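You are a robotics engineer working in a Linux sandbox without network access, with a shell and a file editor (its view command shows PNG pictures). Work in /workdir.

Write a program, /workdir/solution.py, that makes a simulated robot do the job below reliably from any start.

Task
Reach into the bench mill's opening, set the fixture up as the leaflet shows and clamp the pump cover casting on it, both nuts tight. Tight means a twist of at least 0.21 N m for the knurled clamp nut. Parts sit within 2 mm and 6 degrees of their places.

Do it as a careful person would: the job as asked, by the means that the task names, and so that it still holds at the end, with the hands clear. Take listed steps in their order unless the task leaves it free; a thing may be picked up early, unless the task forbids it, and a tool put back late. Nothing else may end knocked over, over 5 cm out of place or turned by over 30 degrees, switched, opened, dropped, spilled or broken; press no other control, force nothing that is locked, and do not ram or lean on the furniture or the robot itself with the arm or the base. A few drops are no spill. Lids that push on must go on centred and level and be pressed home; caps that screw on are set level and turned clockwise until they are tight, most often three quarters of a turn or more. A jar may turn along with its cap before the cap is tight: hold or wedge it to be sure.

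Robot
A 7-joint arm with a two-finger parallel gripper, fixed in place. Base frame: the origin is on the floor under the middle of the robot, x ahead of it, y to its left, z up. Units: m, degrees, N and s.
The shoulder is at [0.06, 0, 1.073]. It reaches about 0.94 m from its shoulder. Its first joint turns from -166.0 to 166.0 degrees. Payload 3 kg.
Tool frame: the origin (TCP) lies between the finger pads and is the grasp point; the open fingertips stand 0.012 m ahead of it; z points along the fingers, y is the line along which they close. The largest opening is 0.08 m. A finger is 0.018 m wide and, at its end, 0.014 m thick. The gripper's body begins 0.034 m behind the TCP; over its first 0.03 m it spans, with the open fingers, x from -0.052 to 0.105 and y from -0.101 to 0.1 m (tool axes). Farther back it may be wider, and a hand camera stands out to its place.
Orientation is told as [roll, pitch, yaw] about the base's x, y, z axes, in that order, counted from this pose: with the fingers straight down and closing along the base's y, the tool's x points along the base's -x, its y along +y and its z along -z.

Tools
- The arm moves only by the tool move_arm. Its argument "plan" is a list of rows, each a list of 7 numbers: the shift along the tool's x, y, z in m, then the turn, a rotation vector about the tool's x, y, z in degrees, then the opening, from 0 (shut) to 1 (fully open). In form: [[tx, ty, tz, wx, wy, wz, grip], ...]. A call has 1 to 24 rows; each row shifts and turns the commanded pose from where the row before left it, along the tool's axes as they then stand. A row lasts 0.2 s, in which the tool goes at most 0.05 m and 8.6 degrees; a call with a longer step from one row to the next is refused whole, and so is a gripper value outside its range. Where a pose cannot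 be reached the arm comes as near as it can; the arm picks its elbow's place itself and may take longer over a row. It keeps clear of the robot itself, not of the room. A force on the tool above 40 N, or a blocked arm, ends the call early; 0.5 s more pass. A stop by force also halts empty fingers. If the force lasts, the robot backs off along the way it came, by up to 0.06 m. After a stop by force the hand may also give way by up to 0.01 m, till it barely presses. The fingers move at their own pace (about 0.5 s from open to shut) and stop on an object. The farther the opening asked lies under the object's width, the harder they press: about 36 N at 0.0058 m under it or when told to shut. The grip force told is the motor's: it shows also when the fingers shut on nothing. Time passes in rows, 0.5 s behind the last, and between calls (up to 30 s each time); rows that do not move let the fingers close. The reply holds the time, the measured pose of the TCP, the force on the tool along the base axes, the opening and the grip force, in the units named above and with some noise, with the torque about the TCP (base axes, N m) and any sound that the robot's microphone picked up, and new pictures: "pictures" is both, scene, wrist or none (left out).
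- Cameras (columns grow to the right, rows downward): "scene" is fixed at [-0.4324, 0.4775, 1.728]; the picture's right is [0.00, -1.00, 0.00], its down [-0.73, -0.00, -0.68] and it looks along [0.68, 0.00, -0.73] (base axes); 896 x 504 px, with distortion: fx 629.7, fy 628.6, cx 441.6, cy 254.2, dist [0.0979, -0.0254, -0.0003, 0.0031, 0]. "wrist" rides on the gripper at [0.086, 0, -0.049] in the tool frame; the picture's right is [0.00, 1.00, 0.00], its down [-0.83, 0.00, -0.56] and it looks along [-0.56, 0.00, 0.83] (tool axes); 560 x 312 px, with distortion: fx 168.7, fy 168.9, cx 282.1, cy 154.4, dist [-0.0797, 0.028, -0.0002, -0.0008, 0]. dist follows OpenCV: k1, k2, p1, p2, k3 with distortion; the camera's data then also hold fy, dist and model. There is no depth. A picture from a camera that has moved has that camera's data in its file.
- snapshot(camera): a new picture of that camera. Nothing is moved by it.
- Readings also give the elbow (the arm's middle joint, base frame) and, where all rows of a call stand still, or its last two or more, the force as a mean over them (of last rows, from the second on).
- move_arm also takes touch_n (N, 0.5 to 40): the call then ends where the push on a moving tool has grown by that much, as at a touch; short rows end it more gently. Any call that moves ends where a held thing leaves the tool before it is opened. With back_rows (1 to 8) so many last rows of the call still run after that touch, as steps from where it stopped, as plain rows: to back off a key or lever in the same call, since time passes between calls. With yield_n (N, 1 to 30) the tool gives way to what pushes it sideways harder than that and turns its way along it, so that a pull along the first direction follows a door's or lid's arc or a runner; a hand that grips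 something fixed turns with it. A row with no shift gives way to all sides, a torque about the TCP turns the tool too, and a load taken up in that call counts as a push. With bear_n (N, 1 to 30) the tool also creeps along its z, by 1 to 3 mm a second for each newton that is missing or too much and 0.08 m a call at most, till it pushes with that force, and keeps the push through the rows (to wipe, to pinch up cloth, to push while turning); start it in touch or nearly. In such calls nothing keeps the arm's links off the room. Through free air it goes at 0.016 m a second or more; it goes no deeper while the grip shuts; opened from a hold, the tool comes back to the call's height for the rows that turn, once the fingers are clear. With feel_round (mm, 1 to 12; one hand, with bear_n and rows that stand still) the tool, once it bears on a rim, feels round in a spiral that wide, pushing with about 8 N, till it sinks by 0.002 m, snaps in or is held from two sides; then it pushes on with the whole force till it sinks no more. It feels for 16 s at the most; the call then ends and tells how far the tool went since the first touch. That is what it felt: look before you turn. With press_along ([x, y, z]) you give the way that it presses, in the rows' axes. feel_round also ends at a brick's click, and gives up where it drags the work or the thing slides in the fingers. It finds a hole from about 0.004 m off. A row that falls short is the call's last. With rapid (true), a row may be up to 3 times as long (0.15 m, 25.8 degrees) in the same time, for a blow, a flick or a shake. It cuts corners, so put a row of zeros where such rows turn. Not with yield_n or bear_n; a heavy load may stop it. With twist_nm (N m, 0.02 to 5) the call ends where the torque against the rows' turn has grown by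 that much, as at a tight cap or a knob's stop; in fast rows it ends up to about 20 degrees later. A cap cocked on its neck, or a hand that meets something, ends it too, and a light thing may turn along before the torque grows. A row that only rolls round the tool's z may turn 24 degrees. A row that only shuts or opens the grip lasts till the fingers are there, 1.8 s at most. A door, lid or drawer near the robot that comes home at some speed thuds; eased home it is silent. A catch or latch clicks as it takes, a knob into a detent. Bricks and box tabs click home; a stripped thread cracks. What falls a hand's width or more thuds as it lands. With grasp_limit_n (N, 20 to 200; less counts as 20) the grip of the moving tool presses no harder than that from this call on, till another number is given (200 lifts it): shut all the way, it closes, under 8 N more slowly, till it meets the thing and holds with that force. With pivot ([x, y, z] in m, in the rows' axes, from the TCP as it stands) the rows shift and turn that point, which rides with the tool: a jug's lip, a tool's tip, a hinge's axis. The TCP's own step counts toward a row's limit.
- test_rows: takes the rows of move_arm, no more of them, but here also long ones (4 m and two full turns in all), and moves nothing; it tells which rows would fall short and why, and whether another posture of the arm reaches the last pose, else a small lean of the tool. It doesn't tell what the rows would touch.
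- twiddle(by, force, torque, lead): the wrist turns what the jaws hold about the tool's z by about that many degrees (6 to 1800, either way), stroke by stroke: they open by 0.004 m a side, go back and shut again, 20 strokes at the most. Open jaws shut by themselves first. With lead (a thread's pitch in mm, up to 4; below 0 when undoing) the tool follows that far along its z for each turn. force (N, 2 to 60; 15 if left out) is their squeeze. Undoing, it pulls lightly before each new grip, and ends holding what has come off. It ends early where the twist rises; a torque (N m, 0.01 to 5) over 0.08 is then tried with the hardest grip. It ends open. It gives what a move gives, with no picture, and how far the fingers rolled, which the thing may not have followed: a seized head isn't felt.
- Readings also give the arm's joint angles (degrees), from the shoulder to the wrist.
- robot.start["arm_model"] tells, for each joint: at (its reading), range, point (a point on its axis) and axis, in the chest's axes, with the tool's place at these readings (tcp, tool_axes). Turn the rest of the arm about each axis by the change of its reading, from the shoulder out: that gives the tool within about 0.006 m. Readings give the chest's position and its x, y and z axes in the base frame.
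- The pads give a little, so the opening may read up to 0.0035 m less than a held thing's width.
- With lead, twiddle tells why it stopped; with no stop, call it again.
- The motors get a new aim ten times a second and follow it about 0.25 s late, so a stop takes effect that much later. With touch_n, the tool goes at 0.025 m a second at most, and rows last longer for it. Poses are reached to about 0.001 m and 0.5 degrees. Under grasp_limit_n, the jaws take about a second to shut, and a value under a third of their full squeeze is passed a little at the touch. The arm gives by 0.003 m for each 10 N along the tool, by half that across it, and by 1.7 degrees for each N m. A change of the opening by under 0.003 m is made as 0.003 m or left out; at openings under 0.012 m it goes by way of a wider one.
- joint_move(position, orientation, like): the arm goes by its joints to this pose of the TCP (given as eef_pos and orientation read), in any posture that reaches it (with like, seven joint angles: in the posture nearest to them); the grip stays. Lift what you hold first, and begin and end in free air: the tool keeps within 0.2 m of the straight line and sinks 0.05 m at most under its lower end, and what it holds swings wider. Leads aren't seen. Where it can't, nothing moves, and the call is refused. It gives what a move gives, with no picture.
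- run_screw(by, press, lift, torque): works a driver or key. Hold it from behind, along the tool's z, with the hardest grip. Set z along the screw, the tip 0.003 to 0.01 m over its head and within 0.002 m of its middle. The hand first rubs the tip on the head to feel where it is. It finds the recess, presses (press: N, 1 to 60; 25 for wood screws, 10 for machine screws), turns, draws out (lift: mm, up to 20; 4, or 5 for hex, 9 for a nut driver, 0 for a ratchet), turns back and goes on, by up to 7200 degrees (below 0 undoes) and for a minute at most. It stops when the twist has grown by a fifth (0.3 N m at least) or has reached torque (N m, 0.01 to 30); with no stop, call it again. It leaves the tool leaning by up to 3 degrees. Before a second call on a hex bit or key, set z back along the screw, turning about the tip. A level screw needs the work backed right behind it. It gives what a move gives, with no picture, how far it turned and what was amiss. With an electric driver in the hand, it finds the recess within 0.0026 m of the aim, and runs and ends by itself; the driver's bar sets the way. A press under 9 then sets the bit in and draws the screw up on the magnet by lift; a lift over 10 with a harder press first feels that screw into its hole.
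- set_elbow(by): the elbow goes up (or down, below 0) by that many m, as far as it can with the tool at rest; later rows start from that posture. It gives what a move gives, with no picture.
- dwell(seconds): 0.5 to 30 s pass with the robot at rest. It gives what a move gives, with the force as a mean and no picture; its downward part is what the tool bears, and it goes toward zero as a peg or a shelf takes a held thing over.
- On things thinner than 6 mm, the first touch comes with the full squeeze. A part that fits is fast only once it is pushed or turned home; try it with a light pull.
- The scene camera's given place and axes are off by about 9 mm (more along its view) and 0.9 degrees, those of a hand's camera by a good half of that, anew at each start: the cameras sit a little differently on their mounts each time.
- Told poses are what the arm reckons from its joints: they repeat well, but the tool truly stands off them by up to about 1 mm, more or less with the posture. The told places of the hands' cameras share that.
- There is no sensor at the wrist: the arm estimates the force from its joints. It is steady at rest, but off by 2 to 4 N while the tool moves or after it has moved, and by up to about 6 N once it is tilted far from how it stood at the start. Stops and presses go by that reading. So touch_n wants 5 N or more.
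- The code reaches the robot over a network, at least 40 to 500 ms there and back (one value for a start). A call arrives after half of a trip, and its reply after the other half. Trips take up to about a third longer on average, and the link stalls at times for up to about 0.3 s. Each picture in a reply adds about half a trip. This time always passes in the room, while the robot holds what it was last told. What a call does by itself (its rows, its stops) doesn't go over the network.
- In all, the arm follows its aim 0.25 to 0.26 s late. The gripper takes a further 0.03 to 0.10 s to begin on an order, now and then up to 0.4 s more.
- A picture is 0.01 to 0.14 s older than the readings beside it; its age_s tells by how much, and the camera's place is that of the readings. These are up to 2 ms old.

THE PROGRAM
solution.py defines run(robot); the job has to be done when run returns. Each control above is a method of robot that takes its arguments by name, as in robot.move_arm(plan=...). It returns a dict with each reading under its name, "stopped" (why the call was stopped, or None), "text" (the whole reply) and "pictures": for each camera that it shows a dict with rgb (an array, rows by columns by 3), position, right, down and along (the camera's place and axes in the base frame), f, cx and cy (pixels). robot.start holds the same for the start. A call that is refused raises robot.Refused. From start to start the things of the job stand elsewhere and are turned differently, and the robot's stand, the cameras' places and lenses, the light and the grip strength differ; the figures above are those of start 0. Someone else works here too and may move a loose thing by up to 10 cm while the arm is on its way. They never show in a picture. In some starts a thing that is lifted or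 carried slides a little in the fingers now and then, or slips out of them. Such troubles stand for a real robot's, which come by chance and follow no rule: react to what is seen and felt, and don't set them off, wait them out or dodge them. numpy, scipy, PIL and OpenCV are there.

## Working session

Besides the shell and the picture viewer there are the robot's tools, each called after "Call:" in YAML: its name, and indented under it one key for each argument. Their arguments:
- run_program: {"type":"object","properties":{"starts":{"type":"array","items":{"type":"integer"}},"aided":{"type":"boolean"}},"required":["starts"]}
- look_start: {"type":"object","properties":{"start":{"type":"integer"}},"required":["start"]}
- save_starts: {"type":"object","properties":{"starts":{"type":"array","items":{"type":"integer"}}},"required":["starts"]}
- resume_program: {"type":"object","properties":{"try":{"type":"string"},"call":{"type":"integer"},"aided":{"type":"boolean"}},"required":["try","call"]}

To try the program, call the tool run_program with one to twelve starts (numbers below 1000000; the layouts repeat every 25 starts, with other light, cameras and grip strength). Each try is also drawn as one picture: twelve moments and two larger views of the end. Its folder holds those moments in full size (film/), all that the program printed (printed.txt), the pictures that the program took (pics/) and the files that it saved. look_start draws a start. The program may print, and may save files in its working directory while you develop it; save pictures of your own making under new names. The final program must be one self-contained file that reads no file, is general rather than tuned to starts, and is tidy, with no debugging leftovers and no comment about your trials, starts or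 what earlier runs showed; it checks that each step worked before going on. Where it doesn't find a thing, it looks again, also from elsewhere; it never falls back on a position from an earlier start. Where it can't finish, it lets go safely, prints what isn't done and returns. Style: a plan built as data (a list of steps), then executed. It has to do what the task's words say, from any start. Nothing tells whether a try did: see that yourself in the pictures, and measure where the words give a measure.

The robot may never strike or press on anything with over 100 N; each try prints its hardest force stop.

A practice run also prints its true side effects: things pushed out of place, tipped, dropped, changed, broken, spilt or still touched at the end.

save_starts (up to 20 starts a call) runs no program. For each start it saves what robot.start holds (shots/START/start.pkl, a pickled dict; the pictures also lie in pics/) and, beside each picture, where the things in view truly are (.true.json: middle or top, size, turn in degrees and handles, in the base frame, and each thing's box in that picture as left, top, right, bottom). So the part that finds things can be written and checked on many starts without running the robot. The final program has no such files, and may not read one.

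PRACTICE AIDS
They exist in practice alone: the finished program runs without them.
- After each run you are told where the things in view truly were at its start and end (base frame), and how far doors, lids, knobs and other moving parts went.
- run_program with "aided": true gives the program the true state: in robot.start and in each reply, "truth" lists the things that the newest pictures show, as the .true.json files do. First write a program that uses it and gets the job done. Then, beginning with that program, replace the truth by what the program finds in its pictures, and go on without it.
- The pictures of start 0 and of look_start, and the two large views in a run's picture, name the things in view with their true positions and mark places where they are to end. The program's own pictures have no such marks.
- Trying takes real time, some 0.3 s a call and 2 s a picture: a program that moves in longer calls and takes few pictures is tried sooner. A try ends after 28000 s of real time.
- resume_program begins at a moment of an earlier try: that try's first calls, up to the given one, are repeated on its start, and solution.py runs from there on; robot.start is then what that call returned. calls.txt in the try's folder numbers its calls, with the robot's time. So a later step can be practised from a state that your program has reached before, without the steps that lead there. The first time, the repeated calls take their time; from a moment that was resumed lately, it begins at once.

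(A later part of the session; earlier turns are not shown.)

```bash
cd /workdir/dev; wc src/*.py; cat ed.py
```

```text
    19    112    690 src/a_head.py
    31    186   1473 src/b_model.py
   110    384   3035 src/c_geom.py
    85    541   4537 src/d_arm.py
   180   1012   8595 src/e_world.py
   207   1245   9996 src/f_camera.py
   128    765   6180 src/g_shapes.py
   311   2104  16743 src/g_vision.py
   265   1306  12102 src/h_hand.py
    76    391   3513 src/i_stock.py
   244   1605  11915 src/j_grasp.py
   110    750   5759 src/j_shove.py
   181    895   8021 src/k_work.py
   193    912   7855 src/l_job.py
  2140  12208 100414 total
def sub(p,a,b):
    p='/workdir/dev/src/'+p; s=open(p).read(); assert s.count(a)==1,(p,s.count(a),a); open(p,'w').write(s.replace(a,b))
def span(p,a,b,new):
    """replace from the start of a up to the start of b (None: to the end)"""
    p='/workdir/dev/src/'+p; s=open(p).read(); i=s.index(a); j=len(s) if b is None else s.index(b,i+1); open(p,'w').write(s[:i]+new+s[j:])
```

```bash
cd /workdir/dev; cat src/k_work.py
```

```text
# ---------------------------------------------------------------- handling one part

SEEN_SCORE = 0.25
SLIDING = np.array([1e-7, 1e-7, 0.01, 1e-6, 0.2, 1e-6])
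STILL = [[0.0] * 7] * 2


def others_than(world, part):
    return [other for other in world.parts if other is not part]


def look_again(hand, part):
    """Measures a loose part from close by."""
    found = examine(hand, part.shape, part.middle, others_than(hand.world, part), [part])
    if found.score < CLOSE_SCORE - 0.04:
        raise Lost(f"the {part.shape.name} is no longer where it was", part)
    part.pose, part.score, part.level = found.pose, found.score, found.level


def widest_opening(hand, pose, width, without):
    """The opening for passing round a part that leaves the most room on both sides of the fingers."""
    spares = np.arange(0.005, 0.0181, 0.001)
    rooms = [min(spare / 2, *hand.world.hand_room(backed_off([pose] * 2, np.c_[[0.004, 0.02]]),
                                                  width + spare, without)) for spare in spares]
    return width + spares[np.argmax(np.round(rooms, 4))]


def last_look(hand, part, pose):
    """A part's pose as checked from where the hand stands, if it shows from there."""
    matcher = Matcher(hand.world, part.shape, [hand.look()], others_than(hand.world, part))
    if matcher.share(pose) < 0.55:
        return pose
    seen = matcher.refine(pose, LEVEL, [0.003, 0.0])
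    if part.shape.spins:
        seen = seen @ turn(Z, heading_of((inverse(seen) @ pose)[:, 0]))
    note("last", matcher.share(pose), matcher.score(seen), gap_between(seen, pose)[0] * 1e3)
    if matcher.score(seen) < SEEN_SCORE or gap_between(seen, pose)[0] > 0.004:
        raise Trouble(f"the {part.shape.name} does not lie as it did")
    return between(pose, seen, 2)[0]


def descend(hand, goal):
    """Brings the hand down from just above a pose that is close to things."""
    hand.line(backed_off(goal, 0.025), touch_n=8)
    hand.line(goal, step=0.003, touch_n=7)
    if gap_between(hand.pose, goal)[0] > 0.003:
        hand.world.snags.append(goal)
        raise Trouble("the hand met something on its way down")


def take(hand, part, carry):
    """Picks a part up."""
    grasp = carry.grasp
    hand.set_opening(widest_opening(hand, carry.start @ grasp.tool, grasp.width, (part,)))
    hand.travel(backed_off(carry.start @ grasp.tool, APPROACH))
    pose = last_look(hand, part, carry.start)
    descend(hand, pose @ grasp.tool)
    in_hand = inverse(hand.pose) @ pose
    hand.set_opening(0.0)
    if hand.opening < SHUT and part.score < PLAIN_SCORE and not grasp.rough:
        hand.world.mirages.append(part)
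        raise Lost(f"there was no {part.shape.name} between the fingers", part)
    if hand.opening < SHUT or not (grasp.rough or -0.004 < hand.opening - grasp.width < 0.002):
        hand.world.snags.append(pose @ grasp.tool)
        raise Trouble(f"the fingers did not close on the {part.shape.name} as they should")
    centring = inverse(grasp.tool)[1, 3] - in_hand[1, 3]
    hand.held, hand.held_width, hand.in_hand = part, hand.opening + 0.001, shift(0, centring, 0) @ in_hand
    hand.line(shift(0, 0, 0.03) @ hand.commanded, step=0.01)


def shove(hand, part, stroke):
    """Draws a part over the surface that it lies on."""
    hand.set_opening(0.0 if stroke.pressing else FULL_OPENING)
    hand.travel(backed_off(stroke.start, APPROACH))
    descend(hand, stroke.start)
    if stroke.pressing:
        hand.press(plan=STILL * 4)
        pulled = shift(stroke.end[:3, 3] - stroke.start[:3, 3]) @ hand.commanded
        hand.press(plan=hand.rows_to(between(hand.commanded, pulled, 24)))
    else:
        hand.line(stroke.end, step=0.004, touch_n=15)
    part.pose = shift(*(hand.pose - stroke.start)[:2, 3], 0) @ part.pose
    hand.line(backed_off(hand.commanded, APPROACH), step=0.01)
    hand.set_opening(0.04)


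def check_hold(hand):
    """Looks whether the held part has slid or turned between the fingers, and notes how it lies."""
    part, view = hand.held, hand.look()
    if abs(hand.opening + 0.001 - hand.held_width) > 0.003:
        raise Trouble(f"the {part.shape.name} has shifted in the fingers")
    matcher = Matcher(hand.world, part.shape, [view])
    believed, closing = view.tool @ hand.in_hand, view.tool[:3, 1]
    down = unit(closing * closing[2] - Z)
    axes = np.c_[np.cross(closing, down), closing, down]
    pivot = apply(inverse(hand.in_hand), (0, 0, 0.007))
    trials = [shift(slide * down) @ believed @ shift(pivot) @ turn(hand.in_hand[1, :3], tilt) @ shift(-pivot)
              for slide, tilt in product((0.0, 0.004), (0, -12, 12))]
    pose = max((matcher.refine(pose, SLIDING, [0.003, 0.0, 0.0], axes, pivot) for pose in trials),
               key=matcher.score)
    slide, angle = (apply(pose, pivot) - apply(believed, pivot)) @ down, gap_between(believed, pose)[1]
    note("hold", part.shape.name, matcher.score(believed), matcher.score(pose), slide * 1e3,
         np.degrees(rotvec_of(inverse(view.tool) @ pose @ inverse(hand.in_hand)))[1])
    if (slide > 0.003 or angle > 6) and matcher.score(pose) > max(0.4, matcher.score(believed) + 0.2):
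        hand.in_hand = inverse(view.tool) @ pose


def bring_over(hand, end, height):
    """Carries the held part to a height over the pose in which it is to be left."""
    over = shift(0, 0, height) @ end
    hand.travel(over @ inverse(hand.in_hand))
    check_hold(hand)
    hand.line(over @ inverse(hand.in_hand), touch_n=8)


def height_over(hand, end):
    return (hand.pose @ hand.in_hand)[2, 3] - end[2, 3]


def lower(hand, end, beyond):
    """Lowers the held part gently until it touches, or is a little beyond a pose."""
    hand.line(shift(0, 0, -beyond) @ end @ inverse(hand.in_hand), step=0.002, touch_n=6)


def let_go(hand):
    """Opens the fingers where they are and draws them back."""
    part, hand.held = hand.held, None
    part.pose = hand.pose @ hand.in_hand
    hand.set_opening(min(widest_opening(hand, hand.pose, hand.opening + 0.001, (part,)), hand.opening + 0.013))
    hand.line(backed_off(hand.commanded, APPROACH), step=0.01)


def put_down(hand, end):
    hand.travel(shift(0, 0, 0.02) @ end @ inverse(hand.in_hand))
    lower(hand, end, 0.004)
    let_go(hand)


def work_home(hand, end, lead_in):
    """Lowers the held part into its place, feeling round for the fit; gives whether it is home."""
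    entered = min(lead_in - 0.004, 0.006)
    for spiral in (3, 6):
        bring_over(hand, end, lead_in + 0.012)
        lower(hand, end, 0.001)
        for _ in range(3):
            before = height_over(hand, end)
            if before < 0.0015:
                return True
            if before < entered:
                hand.press(plan=STILL * 3)
            else:
                hand.press(plan=STILL, feel_round=spiral)
            if height_over(hand, end) > before - 0.001:
                break
        if height_over(hand, end) < entered:
            return True
        hand.line(shift(0, 0, lead_in + 0.012 - height_over(hand, end)) @ hand.commanded, step=0.004)
    return False


def shows_at(hand, part, pose, views):
    matcher = Matcher(hand.world, part.shape, views, others_than(hand.world, part))
    found = matcher.refine(pose, LEVEL, [0.002, 0.0])
    distance, angle = gap_between(pose, found)
    note("seat", part.shape.name, matcher.score(found), distance * 1e3, angle)
    return matcher.score(found) > SEEN_SCORE and distance < 0.003 and (part.shape.spins or angle < 4)


def confirm(hand, part, pose):
    """Notes a part as fitted if the pictures show it in a pose, from here or from elsewhere."""
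    middle, view = apply(pose, part.shape.middle), hand.look()
    for attempt in range(3):
        if shows_at(hand, part, pose, [view]):
            part.pose, part.fitted = pose, True
            return
        if attempt < 2:
            view = hand.look_at(middle, 0.12, away_from=middle - view.eye, steepest=40)
    part.fitted = False
    raise Trouble(f"the {part.shape.name} does not sit in its place")
```

```bash
cd /workdir/dev; cat src/l_job.py src/h_hand.py
```

```text
# ---------------------------------------------------------------- the steps

NUT_TORQUE, TIGHT_ENOUGH = 0.4, 0.3
THREAD_PITCH, THREAD_LENGTH = 1.25, 0.008
ATTEMPTS = 10


def loose_parts(hand, shape):
    """The parts of a shape that are still to be fitted, those with the most room first."""
    def room(part):
        on_fixture = part.middle[2] > PLATE_Z
        return hand.world.part_room(part, shift(0, 0, 0.02) @ part.pose)[0] - lean_of(part.pose) / 5000 + on_fixture
    return sorted((p for p in hand.world.parts if p.shape is shape and not p.fitted), key=room)[::-1]


def move_aside(hand, part, aside):
    """Moves a part into the open by the surest means that will do; gives whether one did."""
    carry = plan_tidying(Planner(hand, part), aside) or plan_moving(hand, part)
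    stroke = (not carry or carry.grasp.doubt > 0.5) and plan_shoving(hand, part)
    note("tidy", carry and carry.grasp.rough, carry and carry.grasp.doubt, carry and carry.cost, carry and lean_of(carry.end), stroke and stroke.pressing, stroke and stroke.cost)
    if stroke:
        shove(hand, part, stroke)
    elif carry:
        take(hand, part, carry)
        put_down(hand, carry.end)
    return bool(stroke or carry)


def clear_way(hand, part):
    """Moves aside a loose part that is in the way of another; gives whether there was one."""
    near = [p for p in others_than(hand.world, part) if not p.fitted and p.distance(part.middle) < 0.11]
    near.sort(key=lambda p: (not plan_tidying(Planner(hand, part, [p]), aside=True), p.distance(part.middle)))
    for other in near:
        look_again(hand, other)
        if move_aside(hand, other, aside=True):
            return True
    return False


def fetch(hand, step):
    """Takes a part so that it can go straight to its place, tidying first where that is needed."""
    for _ in range(6):
        parts = loose_parts(hand, step.shape)
        if not parts:
            raise Lost(f"no loose {step.shape.name} has been found")
        for part in parts:
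            look_again(hand, part)
            carry = Planner(hand, part).carry_to(spins_of(step.shape, step.seat))
            note("plan", part.shape.name, part.middle * 1e3, lean_of(part.pose), part.score, carry and carry.cost)
            if carry:
                take(hand, part, carry)
                return part, carry.end
        if not (any(move_aside(hand, part, aside=False) for part in parts)
                or any(clear_way(hand, part) for part in parts)):
            raise Lost(f"no way was found to take the {step.shape.name}", parts[0])
    raise Trouble(f"the {step.shape.name} could not be set upright")


def fit(hand, step):
    """Puts a part into its place on the fixture."""
    part, end = fetch(hand, step)
    if not work_home(hand, end, step.lead_in):
        raise Trouble(f"the {step.shape.name} would not go home")
    let_go(hand)
    confirm(hand, part, step.seat)


def twist_reached(stopped):
    """The torque that a reason for the end of twiddling vouches for."""
    told = re.search(r"at about ([\d.]+) N m", stopped)
    return NUT_TORQUE if "torque asked for" in stopped else float(told[1]) if told else 0.0


def tighten(hand, step):
    """Runs a nut down its stud until the twist says that it is tight."""
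    nut = min((p for p in hand.world.parts if p.shape is NUT and p.fitted),
              key=lambda p: gap_between(p.pose, step.seat)[0])
    hold = hand_at(step.seat[:3, 3] + (nut.pose[2, 3] - step.seat[2, 3] + 0.0175) * Z)
    hand.set_opening(NUT.grips[0, 2] + 0.012)
    hand.travel(backed_off(hold, 0.03))
    if hand.line(hold, step=0.003, touch_n=8):
        raise Trouble("the hand met something on its way to the nut")
    for _ in range(6):
        stopped = hand.call("twiddle", by=1800, force=15, torque=NUT_TORQUE, lead=THREAD_PITCH)
        if stopped:
            break
    nut.pose = shift(0, 0, max(hand.pose[2, 3] - hold[2, 3], step.seat[2, 3] - nut.pose[2, 3])) @ nut.pose
    hand.line(backed_off(hand.commanded, APPROACH), step=0.01)
    if twist_reached(stopped or "") < TIGHT_ENOUGH:
        raise Trouble(f"the nut did not come tight: {stopped}")
    confirm(hand, nut, step.seat)


@dataclass
class Step:
    """An action on a part, its pose afterward, and how far above that it meets the fixture."""
    name: str
    action: callable
    shape: Shape
    seat: np.ndarray
    lead_in: float = 0.0


def seat(xy, height, heading=0.0):
    return shift(*xy, PLATE_Z + height) @ turn(Z, heading)


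SIDES = ("left", "right")
PLAN = [
    *[Step(f"{where} rest pad", fit, PAD, seat(xy, -0.010), 0.010)
      for where, xy in zip((*SIDES, "front"), PAD_HOLES)],
    *[Step(f"{side} locating pin", fit, PIN, seat(xy, -0.010), 0.010) for side, xy in zip(SIDES, PIN_HOLES)],
    *[Step(f"{side} heel post", fit, POST, seat(xy, -0.010), 0.010) for side, xy in zip(SIDES, POST_HOLES)],
    Step("casting", fit, CASTING, seat((-0.0075, 0), 0.014), 0.017),
    *[Step(f"{side} strap clamp", fit, CLAMP, seat((0, y), 0.022, heading), 0.033)
      for side, y, heading in zip(SIDES, (0.087, -0.087), (-90, 90))],
    *[Step(f"{side} washer", fit, WASHER, seat(xy, 0.034), 0.021) for side, xy in zip(SIDES, STUDS)],
    *[Step(f"{side} nut on its stud", fit, NUT, seat(xy, 0.039 + THREAD_LENGTH), 0.008)
      for side, xy in zip(SIDES, STUDS)],
    *[Step(f"{side} nut tight", tighten, NUT, seat(xy, 0.039)) for side, xy in zip(SIDES, STUDS)],
]


def put_aside(hand):
    """Puts the held part down in the open, or failing that right under the hand."""
    part = hand.held
    hand.line(shift(0, 0, 0.02) @ hand.commanded, step=0.004, touch_n=15)
    part.pose = hand.pose @ hand.in_hand
    ends, costs = open_places(hand, part)
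    costs += stand_costs(hand, ends @ inverse(hand.in_hand), hand.held_width + 0.005, (part,))
    for k in np.argsort(costs)[:min(4, np.isfinite(costs).sum())]:
        try:
            return put_down(hand, ends[k])
        except Lost:
            raise
        except Trouble:
            continue
    hand.line(shift(0, 0, BENCH_Z - hand.pose[2, 3]) @ hand.commanded, step=0.003, touch_n=6)
    let_go(hand)


def make_safe(hand):
    """Leaves the hand empty, open and in free air."""
    if hand.held:
        put_aside(hand)
    else:
        hand.set_opening(hand.opening + 0.008 * (hand.grip == 0))
        hand.line(backed_off(hand.commanded, 0.03), step=0.005, touch_n=15)


def recover(hand, trouble, afresh):
    """Frees the hand and finds what has been lost, or afresh all parts that lie about."""
    world = hand.world
    make_safe(hand)
    if afresh:
        world.parts = [part for part in world.parts if part.fitted or part.middle[2] > PLATE_Z]
    if isinstance(trouble, Lost):
        world.parts = others_than(world, trouble.part)
    if afresh or isinstance(trouble, Lost):
        take_stock(hand)


def carry_out(hand, step):
    """Does a step, mending what goes wrong on the way."""
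    trouble = None
    for attempt in range(ATTEMPTS):
        try:
            if trouble:
                recover(hand, trouble, afresh=attempt % 4 == 0)
            step.action(hand, step)
            return
        except Trouble as error:
            trouble = error
            print(f"{step.name}: {error}")
    raise GiveUp(str(trouble))


def run(robot):
    hand, to_do = Hand(robot, World()), list(PLAN)
    try:
        take_bearings(hand)
        take_stock(hand)
        while to_do:
            carry_out(hand, to_do[0])
            to_do.pop(0)
        print("The fixture is set up and the casting is clamped.")
    except (GiveUp, Trouble) as reason:
        print(f"Stopped: {reason}. Not done: {', '.join(step.name for step in to_do)}.")
    try:
        make_safe(hand)
        hand.travel(hand_at((-0.2, 0.0, 1.0)))
    except (GiveUp, Trouble) as reason:
        print(f"The arm stays where it is: {reason}.")
# ---------------------------------------------------------------- moving

ROOMY = 0.012
TALLEST_PART = 0.041


class Hand:
    """The robot's tool, moved in the station frame along ways that are checked first."""

    def __init__(self, robot, world):
        self.robot, self.world = robot, world
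        self.reply = robot.start
        self.arm = Arm(robot.start)
        self.rig = Rig(np.eye(4))
        self.rig.told_mount = inverse(self.pose) @ self.view_of(robot.start, "wrist").told
        self.aim = self.pose
        self.grip = 1.0
        self.held = None
        self.held_width = 0.0
        self.in_hand = np.eye(4)

    @property
    def pose(self):
        pose = shift(self.reply["eef_pos"])
        pose[:3, :3] = Rotation.from_euler("xyz", self.reply["orientation"], degrees=True).as_matrix()
        return self.rig.base @ pose @ FINGERS_DOWN

    @property
    def joints(self):
        return np.array(self.reply["joint angles"], float)

    @property
    def opening(self):
        return self.reply["finger_gap"]

    @property
    def force(self):
        return self.rig.base[:3, :3] @ self.reply["force"]

    def view_of(self, reply, camera):
        view = View(reply["pictures"][camera], self.rig, camera == "wrist")
        view.opening = self.opening
        return view

    def look(self, camera="wrist"):
        return self.view_of(self.robot.snapshot(camera=camera), camera)

    def call(self, control, goal=None, **arguments):
        """Uses a control of the robot, and notes the pose (base frame) that it is left aiming at."""
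        self.reply = getattr(self.robot, control)(**arguments)
        reached = goal is not None and not self.reply["stopped"]
        self.aim = inverse(self.rig.base) @ (goal if reached else self.pose)
        if self.held and self.opening < SHUT:
            part, self.held = self.held, None
            raise Lost(f"the {part.shape.name} left the fingers", part)
        return self.reply["stopped"]

    @property
    def commanded(self):
        return self.rig.base @ self.aim

    def rows_to(self, poses):
        rows, last = [], self.commanded
        for pose in poses:
            step = inverse(last) @ pose
            rows.append([*step[:3, 3].tolist(), *np.degrees(rotvec_of(step)).tolist(), self.grip])
            last = pose
        return rows

    def line(self, goal, step=0.03, **options):
        """Goes straight to a pose; gives why it stopped early, or None."""
        while True:
            distance, angle = gap_between(self.commanded, goal)
            count = int(max(distance / step, angle / 8)) + 1
            poses = between(self.commanded, goal, count)[:24]
            stopped = self.call("move_arm", poses[-1], plan=self.rows_to(poses), **options)
            if stopped or count <= 24:
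                return stopped

    def set_opening(self, opening, **options):
        self.grip = float(np.clip(opening / FULL_OPENING, 0, 1))
        return self.call("move_arm", self.commanded, plan=[[0, 0, 0, 0, 0, 0, self.grip]], **options)

    def press(self, **options):
        """Moves with the tool bearing straight down."""
        return self.call("move_arm", bear_n=10, press_along=(-self.pose[2, :3]).tolist(), **options)

    def posture(self, poses):
        """Joint angles for poses, and their room to the joint limits."""
        self.arm.base = self.rig.base
        return self.arm.solve(poses)

    def link_room(self, joints):
        self.arm.base = self.rig.base
        return (self.world.distance(self.arm.spheres(joints)) - self.arm.radii).min(1)

    def room_along(self, postures):
        """The room of hand, links and held part at each of some postures."""
        links = self.link_room(postures)
        poses = self.arm.tools(postures)
        room = np.minimum(links, self.world.hand_room(poses, self.opening, (self.held,)))
        if self.held:
            room = np.minimum(room, self.world.part_room(self.held, poses @ self.in_hand))
        return room

    def way_is_free(self, postures, margin):
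        """Whether joint moves through postures keep a margin, or what room their ends have."""
        steps = [np.linspace(a, b, int(np.abs(b - a).max() / 1.5) + 3)
                 for a, b in zip(postures, postures[1:])]
        way = np.vstack(steps)
        room = self.room_along(way)
        tools = self.arm.tools(way)
        lower_end = tools[[0, -1], 2, 3].min()
        if tools[:, 2, 3].min() < lower_end - (0.04 if lower_end > 0.85 else 0.006):
            return False
        if self.held and tools[:, 0, 3].min() < min(*tools[[0, -1], 0, 3], BENCH_FRONT + 0.05) - 0.005:
            return False
        needed = np.full(len(way), margin)
        for end in (0, -1):
            gone = np.linalg.norm(tools[:, :3, 3] - tools[end, :3, 3], axis=1)
            needed = np.minimum(needed, max(room[end] - 0.002, 0.0005) + 0.15 * gone)
        return bool((room >= needed)[1:].all())

    def way_out(self, pose):
        """A pose, then others that lead in straight legs to where the arm has room all round."""
        way, lengths = [pose], np.arange(0, 0.16, 0.012)
        for directions in ([Z], [Y, -Y, -X, unit(Z + Y), unit(Z - Y), unit(Z - X)], [Z]):
            poses = np.array([shift(d * length) @ way[-1] for d in directions for length in lengths])
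            postures, limits = self.posture(poses)
            room = np.where(limits > 1, self.room_along(postures), -1).reshape(len(directions), -1)
            passable = np.minimum.accumulate(room, 1) > np.minimum(room[:, :1], 0.004) - 0.001
            best = np.argmax(np.where(passable, np.minimum(room, ROOMY) - 0.02 * lengths, -1))
            if best % len(lengths):
                way.append(poses[best])
            if room.flat[best] >= ROOMY - 0.001:
                break
        return way

    @staticmethod
    def ways_between(start, goal):
        """Lists of poses by which to go from one pose to another, the plainest first."""
        def raised(pose, z, back):
            outward = np.sign(pose[1, 3]) * (MILL_SIDE < abs(pose[1, 3]) < MILL_SIDE + 0.1)
            return shift(-back, outward * back / 2, max(z - pose[2, 3], 0.02)) @ pose
        yield [goal]
        for z, back in product((0.0, 0.86, 0.92, 0.98, 1.06), (0.0, 0.07)):
            over_start, over_goal = raised(start, z, back), raised(goal, z, back)
            yield [over_goal, goal]
            yield [over_start, goal]
            yield [over_start, over_goal, goal]
            middle = (over_start[:3, 3] + over_goal[:3, 3]) / 2
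            middle[0] = min(middle[0], -0.1)
            yield [over_start, hand_at(middle + 0.03 * Z), over_goal, goal]

    def travel(self, goal):
        """Goes through free air to a pose, in the elbow-up posture."""
        way_in = self.way_out(goal)[::-1]
        for pose in self.way_out(self.commanded)[1:]:
            if self.line(pose, step=0.015):
                raise Trouble("the arm was stopped on its way out")
        self.cross_to(way_in[0])
        for pose in way_in[1:]:
            if self.line(pose, step=0.005, touch_n=10):
                raise Trouble("the arm was stopped on its way in")

    def cross_to(self, goal):
        refused = 0
        for margin, way in product((0.014, 0.006), self.ways_between(self.pose, goal)):
            postures, limits = self.posture(way)
            if refused < 6 and limits.min() > 0.5 and self.way_is_free([self.joints, *postures], margin):
                try:
                    for pose, joints in zip(way, postures):
                        self.swing(pose, joints)
                    return
                except self.robot.Refused:
                    refused += 1
        raise Trouble("no free way for the arm")

    def swing(self, pose, joints):
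        local = inverse(self.rig.base) @ pose @ FINGERS_DOWN
        angles = Rotation.from_matrix(local[:3, :3]).as_euler("xyz", degrees=True)
        stopped = self.call("joint_move", pose, position=local[:3, 3].tolist(),
                            orientation=angles.tolist(), like=joints.tolist())
        if stopped:
            raise Trouble(f"the arm was stopped on its way: {stopped}")

    def viewpoints(self, target, distance, away_from=None, steepest=0.0):
        """Tool poses from which the hand camera sees a point, the best first."""
        poses, costs = [], []
        mount = self.rig.mount
        for yaw in range(-120, 181, 20):
            for pitch in (-15, 0, 17, 34):
                for slant in (-20, 0, 12):
                    pose = hand_at((0, 0, 0), yaw, pitch)
                    sight = (pose @ mount @ turn(X, -slant))[:3, 2]
                    pose[:3, 3] = target - distance * sight - (pose @ mount)[:3, 3]
                    cost = abs(angle_between(sight, -Z) - steepest) / 25 + abs(slant) / 40
                    apart = 90 if away_from is None else angle_between(sight, away_from)
                    if apart > 12:
                        poses.append(pose)
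                        costs.append(cost + max(0, 45 - apart) / 8)
        poses, costs = np.array(poses), np.array(costs)
        own = hand_points(round(self.opening, 3)) @ poses[:, :3, :3].swapaxes(1, 2) + poses[:, None, :3, 3]
        height = own[..., 2] - np.minimum(self.world.floor_under(own), BOARD_Z)
        good = ~self.world.solids.hide(target, (poses @ mount)[:, :3, 3]) & (height.min(1) > TALLEST_PART + 0.003)
        poses, costs = poses[good], costs[good]
        if not len(poses):
            return []
        joints, limits = self.posture(poses)
        room = np.minimum(self.world.hand_room(poses, self.opening), self.link_room(joints))
        costs += np.abs(joints - self.joints).max(1) / 90 + np.maximum(0, 15 - limits) / 15
        return [poses[k] for k in np.argsort(costs) if limits[k] > 3 and room[k] > 0.012]

    def look_at(self, target, distance, away_from=None, steepest=0.0):
        """A picture of a point from about a distance, or from farther off if need be."""
        for farther in (0.0, 0.02, 0.045, 0.09, 0.16):
            for pose in self.viewpoints(np.asarray(target), distance + farther, away_from, steepest)[:3]:
                try:
                    self.travel(pose)
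                    return self.look()
                except Trouble:
                    continue
        raise Trouble("no place to look from")


PLATE_VIEWS = [((-0.07, 0.0, 0.98), 0, 0), ((-0.03, 0.02, 0.94), 55, -12),
               ((-0.04, 0.0, 0.93), 0, 22), ((-0.03, -0.02, 0.94), -55, -12),
               ((-0.04, 0.0, 0.925), 0, -5)]


def spot_plate(hand):
    """Finds the plate roughly, turning the hand and looking again until it shows."""
    views = [hand.view_of(hand.robot.start, camera) for camera in ("wrist", "scene")]
    for turns in range(8):
        for view in views:
            score, plate = find_plate(view)
            if score > 5.0:
                hand.rig.base = inverse(plate) @ hand.rig.base
                return
        place = hand.pose[:3, 3]
        toward = unit((place - hand.arm.shoulder) * (1, 1, 0))
        swing = turn(Z, (0, 30, -60, -30, 120, 30, -180, 90)[turns])
        place = hand.arm.shoulder + 0.33 * swing[:3, :3] @ toward + 0.12 * Z
        hand.line(hand_at(place, heading_of(place - hand.arm.shoulder)))
        views = [hand.look("wrist"), hand.look("scene")]
    raise GiveUp("the fixture plate was not found")


def take_bearings(hand):
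    """Finds the fixture plate exactly and calibrates the hand camera on its rings."""
    spot_plate(hand)
    for attempt in range(3):
        views = []
        for place, yaw, pitch in PLATE_VIEWS:
            hand.travel(hand_at(np.add(place, 0.015 * attempt * Z), yaw + 8 * attempt, pitch))
            views.append(hand.look())
            score, plate = find_plate(views[0]) if len(views) == 1 else (0, None)
            if score > 5.0:
                hand.rig.base = inverse(plate) @ hand.rig.base
        rings, error = calibrate(hand.rig, views)
        if rings >= 20 and error < 0.3:
            return views
    raise GiveUp("the fixture plate could not be measured")
```

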